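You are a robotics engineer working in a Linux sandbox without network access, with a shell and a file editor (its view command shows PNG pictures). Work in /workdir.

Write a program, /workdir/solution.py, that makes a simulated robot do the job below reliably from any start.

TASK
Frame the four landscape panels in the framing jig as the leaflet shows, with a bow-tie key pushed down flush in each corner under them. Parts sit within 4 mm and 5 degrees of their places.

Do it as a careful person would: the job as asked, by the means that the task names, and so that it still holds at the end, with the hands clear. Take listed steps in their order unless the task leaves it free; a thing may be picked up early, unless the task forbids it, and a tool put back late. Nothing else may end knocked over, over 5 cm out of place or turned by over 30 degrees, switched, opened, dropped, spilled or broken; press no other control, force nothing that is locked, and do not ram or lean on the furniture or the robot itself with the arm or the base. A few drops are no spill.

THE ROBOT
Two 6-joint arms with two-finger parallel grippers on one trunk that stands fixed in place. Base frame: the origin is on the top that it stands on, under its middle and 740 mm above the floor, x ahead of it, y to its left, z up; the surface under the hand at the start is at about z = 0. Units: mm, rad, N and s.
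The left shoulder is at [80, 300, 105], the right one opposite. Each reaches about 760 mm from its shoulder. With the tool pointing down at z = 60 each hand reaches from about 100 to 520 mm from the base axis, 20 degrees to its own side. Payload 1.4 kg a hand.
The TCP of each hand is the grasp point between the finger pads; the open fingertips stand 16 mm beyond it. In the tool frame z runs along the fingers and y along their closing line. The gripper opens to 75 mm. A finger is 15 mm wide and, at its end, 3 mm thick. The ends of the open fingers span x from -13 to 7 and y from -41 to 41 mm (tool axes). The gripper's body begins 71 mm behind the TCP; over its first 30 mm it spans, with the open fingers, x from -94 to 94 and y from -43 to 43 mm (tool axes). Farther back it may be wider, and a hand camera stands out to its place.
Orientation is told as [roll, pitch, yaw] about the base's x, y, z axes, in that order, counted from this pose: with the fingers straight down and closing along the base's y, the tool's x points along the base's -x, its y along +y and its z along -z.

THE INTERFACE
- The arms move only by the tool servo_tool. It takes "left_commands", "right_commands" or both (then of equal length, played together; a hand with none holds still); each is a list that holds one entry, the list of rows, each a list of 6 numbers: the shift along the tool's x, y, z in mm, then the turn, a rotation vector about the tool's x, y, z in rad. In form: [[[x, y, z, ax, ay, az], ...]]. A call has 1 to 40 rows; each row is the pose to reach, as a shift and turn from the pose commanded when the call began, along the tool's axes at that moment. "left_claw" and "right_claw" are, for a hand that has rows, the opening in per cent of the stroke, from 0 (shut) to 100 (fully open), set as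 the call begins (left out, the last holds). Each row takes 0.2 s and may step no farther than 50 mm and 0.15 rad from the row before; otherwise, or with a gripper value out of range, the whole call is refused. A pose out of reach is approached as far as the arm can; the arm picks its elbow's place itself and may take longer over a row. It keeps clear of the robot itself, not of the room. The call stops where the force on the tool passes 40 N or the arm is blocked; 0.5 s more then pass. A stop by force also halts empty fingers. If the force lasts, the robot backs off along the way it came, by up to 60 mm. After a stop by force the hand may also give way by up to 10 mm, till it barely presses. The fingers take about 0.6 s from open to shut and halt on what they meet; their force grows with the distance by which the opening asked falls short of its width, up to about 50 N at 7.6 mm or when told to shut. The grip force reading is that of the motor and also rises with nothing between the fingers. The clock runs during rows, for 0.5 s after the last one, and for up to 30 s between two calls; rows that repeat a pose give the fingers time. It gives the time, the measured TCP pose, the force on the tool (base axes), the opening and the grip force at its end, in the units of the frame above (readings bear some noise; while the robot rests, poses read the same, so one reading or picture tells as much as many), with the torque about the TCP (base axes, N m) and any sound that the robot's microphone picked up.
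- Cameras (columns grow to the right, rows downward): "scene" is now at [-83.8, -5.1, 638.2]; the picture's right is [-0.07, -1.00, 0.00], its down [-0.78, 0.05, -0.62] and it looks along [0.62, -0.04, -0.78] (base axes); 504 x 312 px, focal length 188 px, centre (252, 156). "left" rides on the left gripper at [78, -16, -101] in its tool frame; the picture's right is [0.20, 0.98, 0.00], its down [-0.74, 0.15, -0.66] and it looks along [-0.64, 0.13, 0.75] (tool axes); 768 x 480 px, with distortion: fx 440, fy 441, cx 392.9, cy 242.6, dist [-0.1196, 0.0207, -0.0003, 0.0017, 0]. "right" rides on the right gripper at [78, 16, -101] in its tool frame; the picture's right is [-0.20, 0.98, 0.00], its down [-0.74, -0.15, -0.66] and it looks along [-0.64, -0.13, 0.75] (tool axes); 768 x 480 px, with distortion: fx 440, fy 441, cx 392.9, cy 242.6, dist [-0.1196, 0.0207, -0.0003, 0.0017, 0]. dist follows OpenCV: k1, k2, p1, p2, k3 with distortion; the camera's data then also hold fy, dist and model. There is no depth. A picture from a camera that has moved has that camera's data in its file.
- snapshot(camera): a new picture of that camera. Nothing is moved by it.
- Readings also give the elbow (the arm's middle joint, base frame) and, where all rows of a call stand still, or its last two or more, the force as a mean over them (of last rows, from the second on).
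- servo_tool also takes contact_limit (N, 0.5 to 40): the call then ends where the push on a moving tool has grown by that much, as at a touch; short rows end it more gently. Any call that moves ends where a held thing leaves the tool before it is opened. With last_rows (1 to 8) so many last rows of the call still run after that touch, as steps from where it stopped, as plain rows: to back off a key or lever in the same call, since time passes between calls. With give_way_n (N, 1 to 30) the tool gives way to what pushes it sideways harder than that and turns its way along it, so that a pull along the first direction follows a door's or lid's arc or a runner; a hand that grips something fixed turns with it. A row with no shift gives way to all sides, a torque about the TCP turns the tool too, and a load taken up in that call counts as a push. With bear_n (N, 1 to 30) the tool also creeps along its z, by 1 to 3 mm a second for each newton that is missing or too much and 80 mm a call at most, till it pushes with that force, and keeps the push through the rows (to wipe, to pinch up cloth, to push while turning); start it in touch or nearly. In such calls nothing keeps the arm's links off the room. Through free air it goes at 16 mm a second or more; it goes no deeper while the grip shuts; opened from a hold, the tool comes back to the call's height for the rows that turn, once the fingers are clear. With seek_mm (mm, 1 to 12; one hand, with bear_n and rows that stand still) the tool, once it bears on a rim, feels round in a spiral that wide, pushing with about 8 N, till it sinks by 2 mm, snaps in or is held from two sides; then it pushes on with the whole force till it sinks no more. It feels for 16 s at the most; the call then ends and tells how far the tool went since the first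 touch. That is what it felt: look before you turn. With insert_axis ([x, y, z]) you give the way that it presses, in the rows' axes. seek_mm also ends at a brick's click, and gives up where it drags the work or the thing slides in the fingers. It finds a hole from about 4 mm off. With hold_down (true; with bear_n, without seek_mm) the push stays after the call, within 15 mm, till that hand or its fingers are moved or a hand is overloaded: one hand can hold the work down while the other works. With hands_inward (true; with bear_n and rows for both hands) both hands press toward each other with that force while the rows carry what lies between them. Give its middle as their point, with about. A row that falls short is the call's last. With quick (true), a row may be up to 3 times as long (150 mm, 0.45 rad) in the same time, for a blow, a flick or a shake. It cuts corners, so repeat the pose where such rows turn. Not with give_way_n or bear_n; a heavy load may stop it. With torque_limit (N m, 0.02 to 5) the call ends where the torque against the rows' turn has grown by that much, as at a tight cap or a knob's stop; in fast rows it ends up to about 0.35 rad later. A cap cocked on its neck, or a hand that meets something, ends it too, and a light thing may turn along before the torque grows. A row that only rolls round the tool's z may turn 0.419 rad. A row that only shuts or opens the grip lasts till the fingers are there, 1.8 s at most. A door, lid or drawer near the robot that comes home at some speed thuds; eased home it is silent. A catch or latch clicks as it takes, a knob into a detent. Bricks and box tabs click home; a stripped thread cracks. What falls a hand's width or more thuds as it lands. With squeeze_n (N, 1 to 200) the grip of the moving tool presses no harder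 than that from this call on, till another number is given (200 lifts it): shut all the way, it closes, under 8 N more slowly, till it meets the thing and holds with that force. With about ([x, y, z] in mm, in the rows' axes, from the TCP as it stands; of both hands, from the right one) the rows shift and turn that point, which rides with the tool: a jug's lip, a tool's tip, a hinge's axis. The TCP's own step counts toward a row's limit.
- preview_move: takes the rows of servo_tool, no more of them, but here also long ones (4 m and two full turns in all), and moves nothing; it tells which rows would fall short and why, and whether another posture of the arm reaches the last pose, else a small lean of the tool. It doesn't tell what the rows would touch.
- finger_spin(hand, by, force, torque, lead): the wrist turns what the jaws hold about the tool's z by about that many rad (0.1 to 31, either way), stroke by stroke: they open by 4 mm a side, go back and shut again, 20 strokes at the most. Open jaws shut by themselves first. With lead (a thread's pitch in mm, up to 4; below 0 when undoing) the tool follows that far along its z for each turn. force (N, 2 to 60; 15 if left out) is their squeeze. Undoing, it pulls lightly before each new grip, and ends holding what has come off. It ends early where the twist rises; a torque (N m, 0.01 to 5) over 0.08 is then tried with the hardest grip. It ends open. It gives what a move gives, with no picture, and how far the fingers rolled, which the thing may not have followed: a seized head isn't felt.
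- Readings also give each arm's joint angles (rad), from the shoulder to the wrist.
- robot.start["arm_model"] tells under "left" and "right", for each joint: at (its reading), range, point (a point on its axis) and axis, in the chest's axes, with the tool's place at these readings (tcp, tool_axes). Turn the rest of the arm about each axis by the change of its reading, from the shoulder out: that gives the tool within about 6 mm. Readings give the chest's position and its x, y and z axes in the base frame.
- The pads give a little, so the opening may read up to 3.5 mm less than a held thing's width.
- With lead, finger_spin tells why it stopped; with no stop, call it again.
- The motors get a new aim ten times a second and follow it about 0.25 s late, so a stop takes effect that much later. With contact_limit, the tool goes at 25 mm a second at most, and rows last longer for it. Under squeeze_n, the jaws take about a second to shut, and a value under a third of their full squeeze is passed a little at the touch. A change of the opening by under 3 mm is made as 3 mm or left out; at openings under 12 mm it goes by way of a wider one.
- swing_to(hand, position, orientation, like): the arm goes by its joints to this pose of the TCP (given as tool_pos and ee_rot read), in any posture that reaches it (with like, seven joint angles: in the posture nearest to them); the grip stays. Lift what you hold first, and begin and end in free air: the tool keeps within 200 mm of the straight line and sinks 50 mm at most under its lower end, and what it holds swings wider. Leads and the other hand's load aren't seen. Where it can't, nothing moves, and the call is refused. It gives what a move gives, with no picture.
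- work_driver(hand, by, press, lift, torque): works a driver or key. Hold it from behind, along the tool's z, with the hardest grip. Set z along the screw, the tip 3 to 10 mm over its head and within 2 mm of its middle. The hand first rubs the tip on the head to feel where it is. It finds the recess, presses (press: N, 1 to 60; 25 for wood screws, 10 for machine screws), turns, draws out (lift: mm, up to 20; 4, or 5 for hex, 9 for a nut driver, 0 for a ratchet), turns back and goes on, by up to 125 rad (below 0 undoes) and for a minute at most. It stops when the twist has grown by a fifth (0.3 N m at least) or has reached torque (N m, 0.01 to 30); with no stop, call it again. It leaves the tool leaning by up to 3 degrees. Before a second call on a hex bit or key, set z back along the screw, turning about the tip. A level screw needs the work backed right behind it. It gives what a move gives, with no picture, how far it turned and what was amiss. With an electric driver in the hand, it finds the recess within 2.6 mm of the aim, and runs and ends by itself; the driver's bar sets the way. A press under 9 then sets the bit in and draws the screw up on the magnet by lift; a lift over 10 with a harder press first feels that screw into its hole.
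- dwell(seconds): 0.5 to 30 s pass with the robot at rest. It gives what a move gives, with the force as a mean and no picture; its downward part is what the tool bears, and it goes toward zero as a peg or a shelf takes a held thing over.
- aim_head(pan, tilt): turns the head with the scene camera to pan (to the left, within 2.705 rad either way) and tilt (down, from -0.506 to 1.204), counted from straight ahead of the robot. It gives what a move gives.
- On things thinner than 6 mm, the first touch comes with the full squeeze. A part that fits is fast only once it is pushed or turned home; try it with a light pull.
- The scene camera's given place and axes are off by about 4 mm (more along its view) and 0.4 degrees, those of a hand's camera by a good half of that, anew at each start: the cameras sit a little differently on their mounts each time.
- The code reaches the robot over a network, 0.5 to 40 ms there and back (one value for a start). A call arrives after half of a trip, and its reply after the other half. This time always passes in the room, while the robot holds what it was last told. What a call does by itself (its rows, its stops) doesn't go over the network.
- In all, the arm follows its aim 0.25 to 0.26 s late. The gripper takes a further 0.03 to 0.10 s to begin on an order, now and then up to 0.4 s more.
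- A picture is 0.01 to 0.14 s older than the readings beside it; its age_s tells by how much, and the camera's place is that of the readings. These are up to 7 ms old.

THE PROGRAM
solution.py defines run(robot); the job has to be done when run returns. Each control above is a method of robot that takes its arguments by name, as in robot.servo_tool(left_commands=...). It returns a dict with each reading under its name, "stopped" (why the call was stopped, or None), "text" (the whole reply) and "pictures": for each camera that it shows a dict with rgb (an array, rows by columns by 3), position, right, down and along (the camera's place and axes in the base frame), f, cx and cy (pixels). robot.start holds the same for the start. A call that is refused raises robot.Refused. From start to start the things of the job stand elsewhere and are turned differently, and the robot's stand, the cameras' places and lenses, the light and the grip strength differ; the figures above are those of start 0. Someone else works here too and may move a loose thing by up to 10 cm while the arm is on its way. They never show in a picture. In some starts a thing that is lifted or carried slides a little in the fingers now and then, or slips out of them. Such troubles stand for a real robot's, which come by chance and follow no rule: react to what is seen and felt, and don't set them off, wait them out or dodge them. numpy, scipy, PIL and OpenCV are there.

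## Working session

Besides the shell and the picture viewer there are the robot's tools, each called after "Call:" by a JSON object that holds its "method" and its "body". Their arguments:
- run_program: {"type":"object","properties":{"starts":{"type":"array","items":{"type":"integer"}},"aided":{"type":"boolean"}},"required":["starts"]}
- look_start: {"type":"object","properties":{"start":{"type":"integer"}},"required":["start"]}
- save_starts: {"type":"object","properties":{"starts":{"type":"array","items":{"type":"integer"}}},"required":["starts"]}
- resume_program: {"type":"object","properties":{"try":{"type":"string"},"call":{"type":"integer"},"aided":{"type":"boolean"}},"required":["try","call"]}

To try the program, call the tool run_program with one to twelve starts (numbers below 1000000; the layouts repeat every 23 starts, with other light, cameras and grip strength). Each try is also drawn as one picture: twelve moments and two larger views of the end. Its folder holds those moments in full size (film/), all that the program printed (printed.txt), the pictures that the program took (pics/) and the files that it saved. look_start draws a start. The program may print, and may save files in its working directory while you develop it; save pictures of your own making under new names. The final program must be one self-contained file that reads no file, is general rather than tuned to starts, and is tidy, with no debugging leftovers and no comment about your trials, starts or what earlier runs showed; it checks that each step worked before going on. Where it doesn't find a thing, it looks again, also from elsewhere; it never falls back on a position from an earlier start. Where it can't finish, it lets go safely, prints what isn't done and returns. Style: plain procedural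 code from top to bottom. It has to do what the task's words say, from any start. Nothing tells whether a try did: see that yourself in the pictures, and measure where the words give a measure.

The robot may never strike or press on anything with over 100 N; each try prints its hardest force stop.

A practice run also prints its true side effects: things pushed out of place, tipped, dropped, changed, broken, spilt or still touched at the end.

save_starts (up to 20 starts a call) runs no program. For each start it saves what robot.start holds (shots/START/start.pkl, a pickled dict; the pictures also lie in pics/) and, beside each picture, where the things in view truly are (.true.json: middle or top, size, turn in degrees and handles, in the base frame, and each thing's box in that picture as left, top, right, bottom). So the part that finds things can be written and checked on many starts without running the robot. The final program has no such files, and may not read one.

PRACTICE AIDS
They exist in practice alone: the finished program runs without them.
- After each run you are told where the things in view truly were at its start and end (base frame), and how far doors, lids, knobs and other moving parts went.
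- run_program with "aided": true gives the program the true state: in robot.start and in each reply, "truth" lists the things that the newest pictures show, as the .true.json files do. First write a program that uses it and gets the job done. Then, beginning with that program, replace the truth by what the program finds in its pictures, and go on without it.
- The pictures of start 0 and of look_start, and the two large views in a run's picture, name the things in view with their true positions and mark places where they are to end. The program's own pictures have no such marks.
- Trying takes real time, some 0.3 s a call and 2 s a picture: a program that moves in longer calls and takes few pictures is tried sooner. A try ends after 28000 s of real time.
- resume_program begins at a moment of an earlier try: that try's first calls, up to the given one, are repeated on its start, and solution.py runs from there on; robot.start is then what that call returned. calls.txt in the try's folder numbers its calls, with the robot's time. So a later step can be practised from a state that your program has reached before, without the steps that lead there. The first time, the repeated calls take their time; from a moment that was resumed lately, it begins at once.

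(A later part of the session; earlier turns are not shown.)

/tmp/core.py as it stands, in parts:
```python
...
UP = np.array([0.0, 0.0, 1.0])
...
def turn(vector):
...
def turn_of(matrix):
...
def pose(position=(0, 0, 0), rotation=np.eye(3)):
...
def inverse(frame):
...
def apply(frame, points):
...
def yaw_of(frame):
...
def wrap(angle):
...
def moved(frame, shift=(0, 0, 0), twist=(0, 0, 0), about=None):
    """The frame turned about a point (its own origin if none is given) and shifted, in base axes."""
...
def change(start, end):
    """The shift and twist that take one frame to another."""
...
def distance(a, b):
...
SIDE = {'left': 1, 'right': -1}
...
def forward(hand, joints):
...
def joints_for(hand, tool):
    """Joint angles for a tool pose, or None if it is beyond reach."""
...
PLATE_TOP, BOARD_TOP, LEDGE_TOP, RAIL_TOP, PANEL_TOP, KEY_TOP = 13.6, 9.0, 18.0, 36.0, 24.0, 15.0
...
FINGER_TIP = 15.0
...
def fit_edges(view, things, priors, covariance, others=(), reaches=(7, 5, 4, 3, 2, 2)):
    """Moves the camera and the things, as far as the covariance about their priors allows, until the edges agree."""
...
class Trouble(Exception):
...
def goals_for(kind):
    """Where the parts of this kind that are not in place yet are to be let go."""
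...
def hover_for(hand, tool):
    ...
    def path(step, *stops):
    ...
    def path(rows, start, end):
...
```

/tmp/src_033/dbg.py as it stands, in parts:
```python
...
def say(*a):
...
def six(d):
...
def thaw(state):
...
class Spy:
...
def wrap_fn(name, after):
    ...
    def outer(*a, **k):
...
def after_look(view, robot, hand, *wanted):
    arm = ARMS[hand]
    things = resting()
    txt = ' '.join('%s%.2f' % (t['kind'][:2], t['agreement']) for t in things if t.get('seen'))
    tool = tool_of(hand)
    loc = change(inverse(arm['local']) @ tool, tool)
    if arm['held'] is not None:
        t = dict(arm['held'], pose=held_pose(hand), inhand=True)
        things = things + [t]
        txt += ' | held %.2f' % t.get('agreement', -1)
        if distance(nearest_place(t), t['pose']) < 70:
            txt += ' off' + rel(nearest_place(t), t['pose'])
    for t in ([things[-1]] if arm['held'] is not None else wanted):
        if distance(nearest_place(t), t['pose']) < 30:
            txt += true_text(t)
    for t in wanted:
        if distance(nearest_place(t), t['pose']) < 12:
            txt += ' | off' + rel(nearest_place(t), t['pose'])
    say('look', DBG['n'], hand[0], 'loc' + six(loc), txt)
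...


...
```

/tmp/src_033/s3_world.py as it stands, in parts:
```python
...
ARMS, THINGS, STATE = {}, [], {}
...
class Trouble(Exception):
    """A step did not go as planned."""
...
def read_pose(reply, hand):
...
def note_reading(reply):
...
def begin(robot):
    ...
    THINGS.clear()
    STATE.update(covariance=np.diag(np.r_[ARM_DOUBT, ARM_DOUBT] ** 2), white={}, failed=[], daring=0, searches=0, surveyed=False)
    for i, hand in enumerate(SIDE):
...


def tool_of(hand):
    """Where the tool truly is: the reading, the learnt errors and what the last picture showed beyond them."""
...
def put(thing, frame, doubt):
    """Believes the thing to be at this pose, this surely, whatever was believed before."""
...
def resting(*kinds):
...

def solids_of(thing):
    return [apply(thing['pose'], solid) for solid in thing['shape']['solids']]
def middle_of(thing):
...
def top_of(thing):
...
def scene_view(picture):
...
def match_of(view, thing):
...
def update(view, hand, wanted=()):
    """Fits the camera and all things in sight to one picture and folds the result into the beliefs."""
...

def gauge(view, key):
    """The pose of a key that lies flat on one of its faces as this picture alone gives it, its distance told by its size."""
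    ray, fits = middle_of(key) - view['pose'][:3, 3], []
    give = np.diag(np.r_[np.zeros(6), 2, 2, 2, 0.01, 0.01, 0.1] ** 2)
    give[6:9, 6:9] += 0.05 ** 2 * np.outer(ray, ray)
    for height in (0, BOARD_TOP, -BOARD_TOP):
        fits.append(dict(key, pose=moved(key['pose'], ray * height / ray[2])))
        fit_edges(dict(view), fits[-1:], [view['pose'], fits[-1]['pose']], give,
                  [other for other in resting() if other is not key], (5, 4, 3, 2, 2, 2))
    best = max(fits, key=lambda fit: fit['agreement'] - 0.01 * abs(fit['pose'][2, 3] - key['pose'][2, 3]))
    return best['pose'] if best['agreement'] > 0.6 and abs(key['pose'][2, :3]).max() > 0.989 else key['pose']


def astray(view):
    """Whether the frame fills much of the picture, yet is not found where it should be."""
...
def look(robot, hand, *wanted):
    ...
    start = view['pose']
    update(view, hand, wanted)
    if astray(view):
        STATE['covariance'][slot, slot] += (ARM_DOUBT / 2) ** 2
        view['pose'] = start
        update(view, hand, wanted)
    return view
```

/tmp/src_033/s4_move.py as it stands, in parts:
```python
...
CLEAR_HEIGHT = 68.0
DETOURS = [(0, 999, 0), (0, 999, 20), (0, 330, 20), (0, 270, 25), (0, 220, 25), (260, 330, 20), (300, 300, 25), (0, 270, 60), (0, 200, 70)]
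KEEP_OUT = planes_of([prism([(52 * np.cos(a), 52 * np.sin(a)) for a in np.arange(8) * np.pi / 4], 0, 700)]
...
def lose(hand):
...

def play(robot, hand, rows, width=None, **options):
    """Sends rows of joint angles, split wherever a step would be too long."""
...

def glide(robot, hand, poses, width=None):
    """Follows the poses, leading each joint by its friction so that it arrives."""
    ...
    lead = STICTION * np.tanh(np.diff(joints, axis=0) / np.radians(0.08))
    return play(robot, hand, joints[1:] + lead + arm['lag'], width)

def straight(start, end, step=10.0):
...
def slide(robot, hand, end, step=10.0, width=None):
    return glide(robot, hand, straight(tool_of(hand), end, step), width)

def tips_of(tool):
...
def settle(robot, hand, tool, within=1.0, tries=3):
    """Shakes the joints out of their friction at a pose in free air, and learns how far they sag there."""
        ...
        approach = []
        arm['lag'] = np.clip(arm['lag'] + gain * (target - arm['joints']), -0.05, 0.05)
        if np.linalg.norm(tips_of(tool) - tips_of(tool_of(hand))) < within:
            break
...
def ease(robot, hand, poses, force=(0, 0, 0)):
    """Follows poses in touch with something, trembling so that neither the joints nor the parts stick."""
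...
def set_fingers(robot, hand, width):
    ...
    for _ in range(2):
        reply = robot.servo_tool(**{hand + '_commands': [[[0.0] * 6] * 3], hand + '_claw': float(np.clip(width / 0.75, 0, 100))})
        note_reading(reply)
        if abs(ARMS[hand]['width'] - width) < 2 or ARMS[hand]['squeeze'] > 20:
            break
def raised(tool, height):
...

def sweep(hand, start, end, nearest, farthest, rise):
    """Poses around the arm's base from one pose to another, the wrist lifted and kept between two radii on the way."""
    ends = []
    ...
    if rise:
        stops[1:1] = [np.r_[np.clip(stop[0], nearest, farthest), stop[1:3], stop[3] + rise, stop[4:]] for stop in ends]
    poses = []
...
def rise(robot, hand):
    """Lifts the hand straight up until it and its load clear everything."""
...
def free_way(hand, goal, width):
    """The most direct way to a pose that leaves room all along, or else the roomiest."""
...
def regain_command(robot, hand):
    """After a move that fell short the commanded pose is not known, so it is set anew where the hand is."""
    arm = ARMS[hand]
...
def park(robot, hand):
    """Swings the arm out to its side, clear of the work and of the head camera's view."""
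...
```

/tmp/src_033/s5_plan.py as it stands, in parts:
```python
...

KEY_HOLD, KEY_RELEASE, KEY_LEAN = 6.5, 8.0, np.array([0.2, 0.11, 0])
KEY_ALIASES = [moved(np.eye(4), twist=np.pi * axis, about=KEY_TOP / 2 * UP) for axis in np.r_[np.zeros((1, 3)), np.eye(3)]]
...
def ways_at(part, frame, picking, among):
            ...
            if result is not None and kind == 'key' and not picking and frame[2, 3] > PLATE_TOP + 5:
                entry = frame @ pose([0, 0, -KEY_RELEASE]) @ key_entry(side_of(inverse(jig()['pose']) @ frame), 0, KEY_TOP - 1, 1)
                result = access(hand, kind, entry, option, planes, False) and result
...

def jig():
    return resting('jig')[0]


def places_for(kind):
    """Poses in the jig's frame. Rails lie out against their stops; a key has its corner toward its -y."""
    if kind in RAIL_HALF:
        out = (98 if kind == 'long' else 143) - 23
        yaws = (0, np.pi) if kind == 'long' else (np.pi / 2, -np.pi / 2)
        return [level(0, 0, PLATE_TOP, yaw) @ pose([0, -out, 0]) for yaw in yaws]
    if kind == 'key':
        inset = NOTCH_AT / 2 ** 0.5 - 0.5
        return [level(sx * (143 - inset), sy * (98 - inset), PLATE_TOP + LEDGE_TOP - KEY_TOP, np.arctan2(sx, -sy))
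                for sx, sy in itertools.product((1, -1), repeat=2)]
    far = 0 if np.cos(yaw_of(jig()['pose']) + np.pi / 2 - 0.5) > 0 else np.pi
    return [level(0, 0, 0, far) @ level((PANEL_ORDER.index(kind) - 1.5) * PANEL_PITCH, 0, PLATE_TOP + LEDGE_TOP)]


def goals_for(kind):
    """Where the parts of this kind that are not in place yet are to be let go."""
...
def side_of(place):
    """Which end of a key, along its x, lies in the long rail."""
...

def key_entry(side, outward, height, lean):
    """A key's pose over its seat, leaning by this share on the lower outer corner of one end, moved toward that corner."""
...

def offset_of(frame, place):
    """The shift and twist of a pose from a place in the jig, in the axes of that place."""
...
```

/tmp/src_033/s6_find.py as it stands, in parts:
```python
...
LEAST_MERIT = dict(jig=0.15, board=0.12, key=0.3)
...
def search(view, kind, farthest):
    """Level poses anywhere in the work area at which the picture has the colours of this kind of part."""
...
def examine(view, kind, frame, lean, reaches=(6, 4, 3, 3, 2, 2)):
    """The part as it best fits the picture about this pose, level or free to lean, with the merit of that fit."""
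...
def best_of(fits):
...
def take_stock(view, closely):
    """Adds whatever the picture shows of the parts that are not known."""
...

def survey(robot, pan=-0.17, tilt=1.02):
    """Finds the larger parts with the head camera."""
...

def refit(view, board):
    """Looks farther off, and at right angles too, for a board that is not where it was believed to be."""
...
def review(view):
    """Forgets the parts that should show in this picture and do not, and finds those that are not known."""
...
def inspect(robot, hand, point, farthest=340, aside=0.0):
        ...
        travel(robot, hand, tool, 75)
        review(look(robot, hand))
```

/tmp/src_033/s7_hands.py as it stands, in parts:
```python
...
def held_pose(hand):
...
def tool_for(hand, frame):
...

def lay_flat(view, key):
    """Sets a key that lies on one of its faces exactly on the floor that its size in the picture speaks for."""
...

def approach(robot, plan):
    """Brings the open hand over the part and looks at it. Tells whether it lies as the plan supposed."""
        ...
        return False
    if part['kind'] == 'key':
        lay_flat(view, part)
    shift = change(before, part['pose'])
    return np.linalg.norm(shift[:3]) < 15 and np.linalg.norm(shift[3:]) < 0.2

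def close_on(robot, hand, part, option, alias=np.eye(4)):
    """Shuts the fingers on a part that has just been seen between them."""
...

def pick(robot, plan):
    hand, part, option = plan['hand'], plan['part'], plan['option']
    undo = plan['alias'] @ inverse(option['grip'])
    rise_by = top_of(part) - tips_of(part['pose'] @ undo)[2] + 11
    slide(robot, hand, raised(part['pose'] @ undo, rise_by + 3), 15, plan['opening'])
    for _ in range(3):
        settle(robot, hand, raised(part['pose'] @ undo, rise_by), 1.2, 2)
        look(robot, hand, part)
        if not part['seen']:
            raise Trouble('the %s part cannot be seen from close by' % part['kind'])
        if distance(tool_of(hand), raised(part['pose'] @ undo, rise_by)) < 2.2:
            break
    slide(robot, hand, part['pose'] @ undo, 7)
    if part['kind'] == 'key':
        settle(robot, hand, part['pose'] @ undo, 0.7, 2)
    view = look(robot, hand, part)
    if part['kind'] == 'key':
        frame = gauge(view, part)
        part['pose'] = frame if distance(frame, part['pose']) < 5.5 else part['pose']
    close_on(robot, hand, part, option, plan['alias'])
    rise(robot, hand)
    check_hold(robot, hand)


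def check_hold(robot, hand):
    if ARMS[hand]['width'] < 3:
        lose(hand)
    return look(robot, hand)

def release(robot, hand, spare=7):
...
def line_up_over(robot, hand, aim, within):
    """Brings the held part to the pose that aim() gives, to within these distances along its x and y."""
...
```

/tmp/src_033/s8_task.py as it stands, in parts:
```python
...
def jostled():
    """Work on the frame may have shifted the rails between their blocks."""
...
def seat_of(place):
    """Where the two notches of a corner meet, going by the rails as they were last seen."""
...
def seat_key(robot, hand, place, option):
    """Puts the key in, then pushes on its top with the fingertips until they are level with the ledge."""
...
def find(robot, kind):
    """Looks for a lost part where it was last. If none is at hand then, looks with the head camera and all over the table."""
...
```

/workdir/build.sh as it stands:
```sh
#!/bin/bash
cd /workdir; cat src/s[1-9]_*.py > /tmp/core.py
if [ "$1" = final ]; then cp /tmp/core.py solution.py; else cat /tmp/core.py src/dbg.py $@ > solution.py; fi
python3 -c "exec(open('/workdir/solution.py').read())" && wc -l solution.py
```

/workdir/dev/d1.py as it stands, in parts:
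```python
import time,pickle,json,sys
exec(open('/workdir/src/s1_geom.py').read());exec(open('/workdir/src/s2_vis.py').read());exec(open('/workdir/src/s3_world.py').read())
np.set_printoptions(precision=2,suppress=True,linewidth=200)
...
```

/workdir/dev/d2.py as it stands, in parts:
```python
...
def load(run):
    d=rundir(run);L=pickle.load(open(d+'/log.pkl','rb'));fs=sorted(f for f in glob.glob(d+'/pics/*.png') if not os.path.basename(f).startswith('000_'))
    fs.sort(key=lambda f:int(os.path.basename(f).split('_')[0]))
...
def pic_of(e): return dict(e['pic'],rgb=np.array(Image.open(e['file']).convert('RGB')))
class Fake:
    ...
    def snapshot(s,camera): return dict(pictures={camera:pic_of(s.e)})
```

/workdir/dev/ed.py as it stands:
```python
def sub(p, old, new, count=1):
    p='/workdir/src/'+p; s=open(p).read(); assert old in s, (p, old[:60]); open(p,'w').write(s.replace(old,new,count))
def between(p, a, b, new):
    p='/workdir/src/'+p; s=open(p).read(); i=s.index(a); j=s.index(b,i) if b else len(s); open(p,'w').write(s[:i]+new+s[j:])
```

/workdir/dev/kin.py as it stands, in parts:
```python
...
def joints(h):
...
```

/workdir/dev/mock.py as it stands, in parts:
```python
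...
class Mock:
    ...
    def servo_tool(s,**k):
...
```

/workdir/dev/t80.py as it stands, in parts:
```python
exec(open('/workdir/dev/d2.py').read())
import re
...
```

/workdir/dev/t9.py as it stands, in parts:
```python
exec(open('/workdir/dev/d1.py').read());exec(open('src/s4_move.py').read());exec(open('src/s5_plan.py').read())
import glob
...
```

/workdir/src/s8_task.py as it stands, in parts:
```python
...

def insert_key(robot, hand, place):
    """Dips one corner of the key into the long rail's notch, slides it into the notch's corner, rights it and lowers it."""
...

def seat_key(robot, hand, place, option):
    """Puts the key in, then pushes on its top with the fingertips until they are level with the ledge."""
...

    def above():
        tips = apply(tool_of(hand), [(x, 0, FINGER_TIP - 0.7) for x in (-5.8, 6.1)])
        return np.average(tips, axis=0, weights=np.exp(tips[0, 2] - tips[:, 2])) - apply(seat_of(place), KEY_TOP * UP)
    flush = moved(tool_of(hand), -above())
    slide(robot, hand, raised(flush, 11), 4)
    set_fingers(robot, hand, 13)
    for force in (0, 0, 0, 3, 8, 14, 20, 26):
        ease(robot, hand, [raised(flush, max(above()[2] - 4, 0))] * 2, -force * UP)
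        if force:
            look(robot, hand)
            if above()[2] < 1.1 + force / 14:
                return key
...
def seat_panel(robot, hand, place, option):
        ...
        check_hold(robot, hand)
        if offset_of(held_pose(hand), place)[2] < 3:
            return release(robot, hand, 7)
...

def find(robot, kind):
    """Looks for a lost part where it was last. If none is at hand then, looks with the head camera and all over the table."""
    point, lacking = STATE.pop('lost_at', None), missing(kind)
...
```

View /workdir/pics/m1.png

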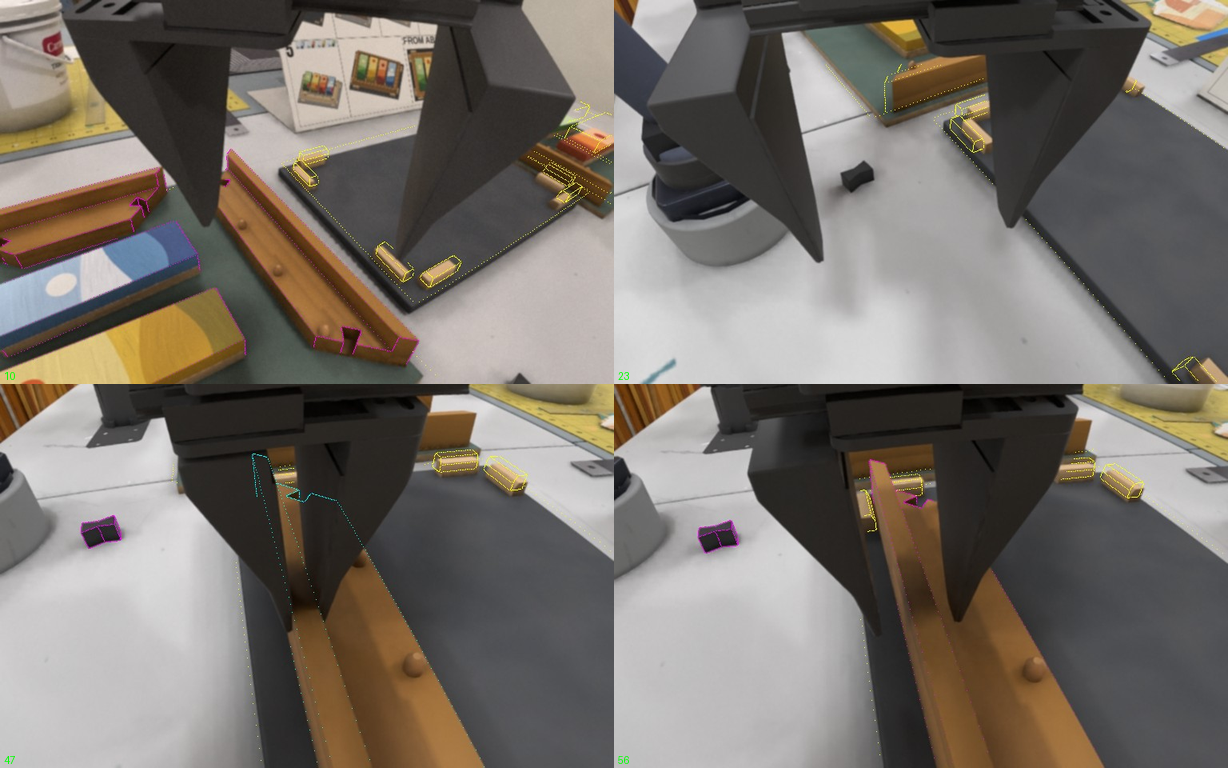

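```bash
cd /workdir; cat > /tmp/e.py <<'E'
exec(open('/workdir/dev/ed.py').read())
# ---- world
sub('s3_world.py', "daring=0, searches=0, surveyed=False)", "daring=0, searches=0, unseen=0, surveyed=False)")
sub('s3_world.py', '''def solids_of(thing):''', '''def jig():
    return resting('jig')[0]


def framework():
    """The jig and what is seated in it."""
    return [thing for thing in THINGS if thing['placed'] or thing['kind'] == 'jig']


def loosen_framework(doubt):
    """Allows that the jig has been shifted and turned with all that is seated in it."""
    rows = np.zeros((len(STATE['covariance']), 3))
    for thing in framework():
        lever = np.cross(UP, thing['pose'][:3, 3] - jig()['pose'][:3, 3])
        rows[thing['slot'][[0, 1, 5]]] = np.array([[1, 0, lever[0] / 250], [0, 1, lever[1] / 250], [0, 0, 1 / 250]])
    STATE['covariance'] += doubt ** 2 * rows @ rows.T


def solids_of(thing):''')
sub('s5_plan.py', '''def jig():
    return resting('jig')[0]


''', '')
between('s3_world.py', 'def gauge(view, key):', 'def astray(view):', '''def gauge(view, key):
    """The pose of a key that lies flat on one of its faces as this picture alone gives it, its distance told by its size."""
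    ray, fits = middle_of(key) - view['pose'][:3, 3], []
    give = np.diag(np.r_[np.zeros(6), 2, 2, 2, 0.01, 0.01, 0.1] ** 2)
    give[6:9, 6:9] += 0.05 ** 2 * np.outer(ray, ray)
    for height in (0, BOARD_TOP, -BOARD_TOP, BOARD_TOP / 2, -BOARD_TOP / 2):
        fits.append(dict(key, pose=moved(key['pose'], ray * height / ray[2])))
        fit_edges(dict(view), fits[-1:], [view['pose'], fits[-1]['pose']], give,
                  [other for other in resting() if other is not key], (5, 4, 3, 2, 2, 2))
    best = max(fits, key=lambda fit: fit['agreement'] - 0.01 * abs(fit['pose'][2, 3] - key['pose'][2, 3]))
    return best['pose'] if best['agreement'] > 0.6 else None


''')
sub('s3_world.py', '''        update(view, hand, wanted)
    return view''', '''        update(view, hand, wanted)
    match, share = match_of(view, jig())
    if any(thing['seen'] for thing in framework() if thing['kind'] != 'key'):
        STATE['unseen'] = 0
    elif share > 0.2:
        STATE['unseen'] += 3 if match < 0.16 else 1
        loosen_framework(1.5)
    return view


def jig_in_doubt():
    return STATE['unseen'] >= 6''')
# ---- motion
sub('s4_move.py', '''DETOURS = [(0, 999, 0), (0, 999, 20), (0, 330, 20), (0, 270, 25), (0, 220, 25), (260, 330, 20), (300, 300, 25), (0, 270, 60), (0, 200, 70)]''',
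 '''DETOURS = [(0, 999, 0, 1), (0, 999, 20, 1), (0, 330, 20, 1), (0, 270, 25, 1), (0, 220, 25, 1), (260, 330, 20, 1), (300, 300, 25, 1),
           (0, 330, 20, 0), (240, 270, 30, 0), (0, 270, 60, 1), (0, 200, 70, 1), (0, 270, 70, 0)]''')
sub('s4_move.py', '''def sweep(hand, start, end, nearest, farthest, rise):
    """Poses around the arm's base from one pose to another, the wrist lifted and kept between two radii on the way."""''',
'''def sweep(hand, start, end, nearest, farthest, rise, leaning):
    """Poses around the arm's base from one pose to another; on the way the wrist keeps between two radii, rises, and leans by this share."""''')
sub('s4_move.py', "stop[3] + rise, stop[4:]]", "stop[3] + rise, leaning * stop[4:]]")
between('s4_move.py', 'def play(robot', 'def glide(', '''def send(robot, hand, poses, width):
    """One call of the tool that moves the arm. Raises Trouble unless all its rows were followed."""
    arm = ARMS[hand]
    steps = [inverse(arm['command']) @ step for step in poses]
    claw = {} if width is None else {hand + '_claw': float(np.clip(width / 0.75, 0, 100))}
    reply = robot.servo_tool(**{hand + '_commands': [[np.r_[step[:3, 3], turn_of(step)].tolist() for step in steps]]}, **claw)
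    note_reading(reply)
    arm['command'] = poses[-1]
    if any('hand out of reach' in name for name in reply):
        arm['command'], arm['adrift'] = read_pose(reply, hand), True
        if np.ptp(poses, axis=0).any() or width is None:
            raise Trouble('the %s arm fell short of a pose' % hand)
    if reply['stopped']:
        arm['command'], arm['adrift'] = read_pose(reply, hand), False
        if 'left the tool' in reply['stopped'] and arm['held'] is not None:
            lose(hand)
        raise Trouble('the %s arm was stopped: %s' % (hand, reply['stopped']))


def play(robot, hand, rows, width=None):
    """Sends rows of joint angles, split wherever a step would be too long."""
    arm, poses = ARMS[hand], []
    last = joints_for(hand, arm['command'])
    last = arm['joints'] if last is None else last
    for row in rows:
        for count in range(1, 40):
            steps = [forward(hand, last + (row - last) * (i + 1) / count) for i in range(count)]
            sizes = abs(np.array([np.linalg.norm(change(a, b).reshape(2, 3), axis=1)
                                  for a, b in zip((poses[-1:] or [arm['command']]) + steps, steps)]))
            if (sizes < [46, 0.14]).all():
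                break
        poses, last = poses + steps, row
    for first in range(0, len(poses), 40):
        send(robot, hand, poses[first:first + 40], width)


''')
sub('s4_move.py', "    return play(robot, hand, joints[1:] + lead + arm['lag'], width)", "    play(robot, hand, joints[1:] + lead + arm['lag'], width)")
sub('s4_move.py', "    return glide(robot, hand, straight(tool_of(hand), end, step), width)", "    glide(robot, hand, straight(tool_of(hand), end, step), width)")
sub('s4_move.py', '''        arm['lag'] = np.clip(arm['lag'] + gain * (target - arm['joints']), -0.05, 0.05)
        if np''', '''        arm['lag'] = arm['lag'] + gain * (target - arm['joints'])
        if abs(arm['lag']).max() > 0.04:
            regain_command(robot, hand)
        elif np''')
sub('s4_move.py', '''        reply = robot.servo_tool(**{hand + '_commands': [[[0.0] * 6] * 3], hand + '_claw': float(np.clip(width / 0.75, 0, 100))})
        note_reading(reply)
''', '''        send(robot, hand, [ARMS[hand]['command']] * 3, width)
''')
sub('s4_move.py', '"""After a move that fell short the commanded pose is not known, so it is set anew where the hand is."""',
 '"""Where a move fell short, or the arm rests far from its aim, the commanded pose is set anew where the hand is."""')
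# ---- plan
sub('s5_plan.py', "KEY_HOLD, KEY_RELEASE, KEY_LEAN = 6.5, 8.0, np.array([0.2, 0.11, 0])", "KEY_HOLD, KEY_RELEASE, KEY_DIP, KEY_TIP = 6.5, 8.0, 0.2, 0.11")
sub('s5_plan.py', "key_entry(side_of(inverse(jig()['pose']) @ frame), 0, KEY_TOP - 1, 1)", "key_entry(side_of(inverse(jig()['pose']) @ frame), 0, 0, KEY_TOP - 1, KEY_DIP, KEY_TIP)")
between('s5_plan.py', 'def key_entry(', 'def offset_of(', '''def key_entry(side, along, outward, height, dip, tip):
    """A key's pose over its seat, its outer side dipped and one end tipped down, moved toward the corner that is lowest then."""
    corner = np.array([12 * side, -7, 0])
    return pose(corner + [side * along, -outward, height], turn([dip, side * tip, 0])) @ pose(-corner)


''')
# ---- find
between('s6_find.py', 'def survey(', 'def refit(', '''def head_view(robot, pan=-0.17, tilt=1.02):
    for hand in SIDE:
        if not ARMS[hand]['parked']:
            park(robot, hand)
    note_reading(robot.aim_head(pan=pan, tilt=tilt))
    return scene_view(robot.snapshot(camera='scene')['pictures']['scene'])


def survey(robot, *direction):
    """Finds the larger parts with the head camera."""
    take_stock(head_view(robot, *direction), False)


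''')
sub('s6_find.py', '''        review(look(robot, hand))
''', '''        review(look(robot, hand))


def follow_jig(robot):
    """Looks for a jig that has not shown where it should. If it has been moved, what is seated in it has gone along."""
    view, before = head_view(robot), jig()['pose']
    fit = best_of(examine(view, 'jig', frame, 0, (3, 2, 2, 1.5)) for frame, _ in search(view, 'jig', 2000) + [(before, 0)])
    twist = wrap(2 * (yaw_of(fit['pose']) - yaw_of(before))) / 2
    if fit['merit'] > LEAST_MERIT['jig'] and (distance(fit['pose'], before) > 18 or abs(twist) > 0.08):
        for thing in framework():
            thing['pose'] = moved(thing['pose'], change(before, fit['pose'])[:3] * [1, 1, 0], twist * UP, before[:3, 3])
    loosen_framework(10)
    STATE.update(unseen=0, surveyed=False)
    try:
        for hand, offset in itertools.product(SIDE, (0, -110)):
            if ARMS[hand]['held'] is None:
                inspect(robot, hand, jig()['pose'][:2, 3] + [offset, 0], 300)
    finally:
        STATE.update(unseen=0, surveyed=True)
''')
# ---- hands
between('s7_hands.py', 'def lay_flat(', 'def approach(', '''def size_up(view, hand, key):
    """Sets a key that lies on a face level, at the height that its size speaks for in most pictures of this approach.

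    Tells whether two of them agree on it, or there is nothing to ask them."""
    arm, face = ARMS[hand], abs(key['pose'][2, :3]).argmax()
    normal = key['pose'][:3, face] * np.sign(key['pose'][2, face])
    if normal[2] < 0.989:
        return True
    key['pose'] = moved(key['pose'], twist=np.cross(normal, UP), about=middle_of(key))
    frame, datum = gauge(view, key), tool_of(hand)[2, 3] - forward(hand, arm['joints'])[2, 3]
    if frame is not None:
        key['heights'].append(apply(frame, KEY_TOP / 2 * UP)[2] - datum)
    lifts = np.array(key['heights'] or [middle_of(key)[2] - datum]) + datum - middle_of(key)[2]
    alike = max((lifts[abs(lifts - lift) < 1.6] for lift in lifts), key=lambda group: len(group) - abs(group.mean()) / 20)
    ray = middle_of(key) - view['pose'][:3, 3]
    put(key, moved(key['pose'], ray * alike[-2:].mean() / ray[2]), [2, 2, 0.3] + [0.002 if face == 2 else 0.03] * 2 + [0.04])
    return len(alike) > 1


''')
sub('s7_hands.py', '''    if part['kind'] == 'key':
        lay_flat(view, part)
    shift''', '''    if part['kind'] == 'key':
        part['heights'] = []
        size_up(view, hand, part)
    shift''')
between('s7_hands.py', 'def pick(', 'def check_hold(', '''def pick(robot, plan):
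    """Steers the open fingers over the part by looking, lowers them around it, shuts them and lifts."""
    hand, part, option = plan['hand'], plan['part'], plan['option']
    undo, small = plan['alias'] @ inverse(option['grip']), part['kind'] == 'key'
    rise_by = top_of(part) - tips_of(part['pose'] @ undo)[2] + 11
    slide(robot, hand, raised(part['pose'] @ undo, rise_by + 3), 15, plan['opening'])
    for height in rise_by + np.array([0, -3, 4, 0]) * small:
        settle(robot, hand, raised(part['pose'] @ undo, height), 1.2, 2)
        view = look(robot, hand, part)
        if not part['seen']:
            raise Trouble('the %s part cannot be seen from close by' % part['kind'])
        if (not small or size_up(view, hand, part)) and distance(tool_of(hand), raised(part['pose'] @ undo, height)) < 2.2:
            break
    slide(robot, hand, part['pose'] @ undo, 7)
    for _ in range(2):
        if small:
            settle(robot, hand, part['pose'] @ undo, 0.7, 2)
        view = look(robot, hand, part)
        if small and part['seen']:
            size_up(view, hand, part)
        if not small or distance(tool_of(hand), part['pose'] @ undo) < 2.2:
            break
    close_on(robot, hand, part, option, plan['alias'])
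    rise(robot, hand)
    check_hold(robot, hand)


''')
sub('s7_hands.py', '''        check_hold(robot, hand)
        miss = abs(change(np.eye(4), inverse(aim()) @ held_pose(hand)))
        if (miss[:2] < within).all() and miss[2] < 2.5 and miss[5] < 0.015:
            break
''', '''        check_hold(robot, hand)
        miss = abs(change(np.eye(4), inverse(aim()) @ held_pose(hand)))
        if jig_in_doubt():
            raise Trouble('the jig does not show where it was')
        if (miss[:2] < within).all() and miss[2] < 2.5 and miss[5] < 0.015:
            break
''')
sub('s7_hands.py', '''                if arm['held'] is not None:
                    check_hold(robot, hand)
''', '''                if arm['held'] is not None:
                    check_hold(robot, hand)
                    if jig_in_doubt():
                        follow_jig(robot)
''')
# ---- task
between('s8_task.py', 'def insert_key(', 'def seat_key(', '''def over_seat(hand, place):
    """Where the lowest edge of the fingertips is, counted from the top of a key that is flush at this place."""
    tips = apply(tool_of(hand), [(x, 0, FINGER_TIP - 0.7) for x in (-5.8, 6.1)])
    return np.average(tips, axis=0, weights=np.exp(tips[0, 2] - tips[:, 2])) - apply(seat_of(place), KEY_TOP * UP)


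def feel_way_in(robot, hand, place, inset, push):
    """Dips one corner of the key into the long rail's notch, slides it to the notch's end, then to its outer side, and rights it."""
    stops = np.array([  # rows; place along, outward and up; dip and tip; force along, outward and down
        (0, -inset, -2.5, KEY_TOP + 3, KEY_DIP, KEY_TIP, 0, 0, 0),
        (4, -inset, -2.5, KEY_TOP - 3, KEY_DIP, KEY_TIP, 0, 0, 1.2),
        (2, -inset, -2.5, KEY_TOP - 3, KEY_DIP, KEY_TIP, 0, 0, 1.2),
        (4, 1, -2.5, KEY_TOP - 3, KEY_DIP, KEY_TIP, push, 0, 1.2),
        (1, 1, -2.5, KEY_TOP - 3, KEY_DIP, KEY_TIP, push, 0, 1.2),
        (5, 1, -2.5, KEY_TOP - 2.5, KEY_DIP, 0, push, 0, 1.2),
        (4, 0.3, 1, KEY_TOP - 3.5, KEY_DIP, 0, 0, push, 1.2),
        (2, 0.3, 1, KEY_TOP - 3.5, KEY_DIP, 0, 0, push, 1.2),
        (8, 0, 1, KEY_TOP - 5, 0, 0, 0, push, 3)])
    steps, side = np.vstack([np.linspace(a[1:], b[1:], int(b[0]) + 1)[1:] for a, b in zip(stops, stops[1:])]), side_of(place)
    line_up_over(robot, hand, lambda: seat_of(place) @ key_entry(side, *stops[0, 1:6]), (1.3, 1.5))
    seat = seat_of(place)
    ease(robot, hand, [tool_for(hand, seat @ key_entry(side, *step[:5])) for step in steps], steps[:, 5:] * [side, -1, -1] @ seat[:3, :3].T)
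    jostled()


def insert_key(robot, hand, place):
    """Lets the key go once it is in its notches. One that stays on the ledge tells how to push next time, and how it sits in the hand."""
    key, push = ARMS[hand]['held'], 1.5

    def offset():
        return (inverse(seat_of(place)) @ held_pose(hand))[:3, 3]
    for inset in (3, 3.5, 2.5, 4, 2, 3):
        feel_way_in(robot, hand, place, inset, push)
        beyond = offset()[:2] * [side_of(place), -1]
        for force, swing in ((2, 0), (4, 2), (8, 3)):
            low = offset()[2] - np.clip(over_seat(hand, place)[2], 0, 2.5)
            stops = [seat_of(place) @ pose([0, swing * step, low]) for step in (1, 1, -1, -1, 0, 0)[-6 if swing else -2:]]
            ease(robot, hand, [tool_for(hand, stop) for stop in stops], -force * UP)
            check_hold(robot, hand)
            if offset()[2] < KEY_TOP - 4.5 and (over_seat(hand, place)[2] < 2.3 or force > 4):
                return release(robot, hand, 6)
            if offset()[2] > KEY_TOP - 3 and swing:
                break
        push = np.clip(push - 0.8 if beyond.max() > 2 else push + 0.8 if beyond.min() < -1 else 1.5, 0.3, 3)
        ray = key['grip'][:3, 3] - ARMS[hand]['mount'][:3, 3]
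        key['grip'] = moved(key['grip'], ray * np.clip(KEY_TOP - offset()[2], -2, 2) / (tool_of(hand)[2, :3] @ ray))
        slide(robot, hand, raised(tool_of(hand), 8), 4)
    raise Trouble('the key does not go into its notches')


''')
sub('s8_task.py', '''
    def above():
        tips = apply(tool_of(hand), [(x, 0, FINGER_TIP - 0.7) for x in (-5.8, 6.1)])
        return np.average(tips, axis=0, weights=np.exp(tips[0, 2] - tips[:, 2])) - apply(seat_of(place), KEY_TOP * UP)
    flush = moved(tool_of(hand), -above())''', '''    flush = moved(tool_of(hand), -over_seat(hand, place))''')
sub('s8_task.py', "max(above()[2] - 4, 0)", "max(over_seat(hand, place)[2] - 4, 0)")
sub('s8_task.py', "if above()[2] < 1.1", "if over_seat(hand, place)[2] < 1.1")
sub('s8_task.py', "if offset_of(held_pose(hand), place)[2] < 3:", "if offset_of(held_pose(hand), place)[2] < 5.5:")
sub('s8_task.py', '''    find(robot, kind)
    loose, goals''', '''    if jig_in_doubt():
        follow_jig(robot)
    find(robot, kind)
    loose, goals''')
E
cp -r src /tmp/src_033b; python3 /tmp/e.py && ./build.sh && grep -n "reply" src/s[5-8]*.py; grep -n "def after_ease" -A8 src/dbg.py | head -3
```

```text
2321 solution.py
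144:def after_ease(r, robot, hand, poses, force=None):
145-    t = ARMS[hand]['held']
146-    if t is not None:
```

```bash
cd /workdir; cat > /tmp/e.py <<'E'
exec(open('/workdir/dev/ed.py').read())
between('s4_move.py', 'def send(robot', 'def play(', '''def send(robot, hand, poses, width):
    """One call of the tool that moves the arm. Tells whether all its poses were within reach."""
    arm = ARMS[hand]
    steps = [inverse(arm['command']) @ step for step in poses]
    claw = {} if width is None else {hand + '_claw': float(np.clip(width / 0.75, 0, 100))}
    reply = robot.servo_tool(**{hand + '_commands': [[np.r_[step[:3, 3], turn_of(step)].tolist() for step in steps]]}, **claw)
    note_reading(reply)
    short = any('hand out of reach' in name for name in reply)
    arm['command'] = read_pose(reply, hand) if short or reply['stopped'] else poses[-1]
    arm['adrift'] = (arm['adrift'] or short) and not reply['stopped']
    if reply['stopped']:
        if 'left the tool' in reply['stopped'] and arm['held'] is not None:
            lose(hand)
        raise Trouble('the %s arm was stopped: %s' % (hand, reply['stopped']))
    return not short


''')
sub('s4_move.py', '''        send(robot, hand, poses[first:first + 40], width)
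''', '''        if not send(robot, hand, poses[first:first + 40], width):
            raise Trouble('the %s arm fell short of a pose' % hand)
''')
E
python3 /tmp/e.py; ./build.sh; cat > /tmp/t.py <<'E'
exec(open('/workdir/dev/d2.py').read())
for d in sorted(glob.glob('/workdir/runs/03[013]*')):
    run=os.path.basename(d)
    if not os.path.exists(d+'/log.pkl'): continue
    L=load(run)
    sc=[n for n,e in L.items() if e['camera']=='scene' and n>60]
    for n in sc[:2]:
        thaw(L[n]['state']); view=scene_view(pic_of(L[n])); true=jig()['pose']; before=moved(true,[60,-40,0],[0,0,0.1])
        t0=time.time()
        fit = best_of(examine(view, 'jig', frame, 0, (3, 2, 2, 1.5)) for frame, _ in search(view, 'jig', 2000) + [(before, 0)])
        print(run,n,len(framework()),'%.2f'%fit['merit'],six(change(true,fit['pose'])),'%.1fs'%(time.time()-t0))
L=load('033_start18'); thaw(L[699]['state']); STATE['unseen']=0
hv=hover_for('left',tool_for('left',goals_for('key')[0])); print(len(free_way('left',hv,23) or []))
E
python3 /tmp/t.py
```

```text
2320 solution.py
36
```

```bash
cd /workdir; cat > dev/e60.py <<'E'

plain_bring = bring


def bring(robot, kind):
    rng = np.random.default_rng(int(abs(robot.start['left_tool_pos'][0]) * 10))
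    if rng.integers(4) == 0 and kind == ['short', 'key', 'yellow'][rng.integers(3)]:
        shift, before = np.r_[rng.uniform(-50, 50, 2), 0], jig()['pose']
        say('PRINT', 'FAKE shift', shift)
        for thing in framework():
            thing['pose'] = moved(thing['pose'], shift, 0.05 * UP, before[:3, 3])
    plain_bring(robot, kind)


wrap_fn('follow_jig', lambda r, robot: say('PRINT', 'FOLLOW', jig()['pose'][:2, 3].round()))
wrap_fn('regain_command', lambda r, robot, hand: say('PRINT', 'REGAIN'))
wrap_fn('size_up', lambda r, view, hand, key: say('   size', r, np.array(key['heights']), 'z %.1f' % middle_of(key)[2]))
wrap_fn('feel_way_in', lambda r, robot, hand, place, inset, push: say('FEEL', inset, push))
E
./build.sh dev/e60.py; cp -r src /tmp/src_034
```

```text
2338 solution.py
```

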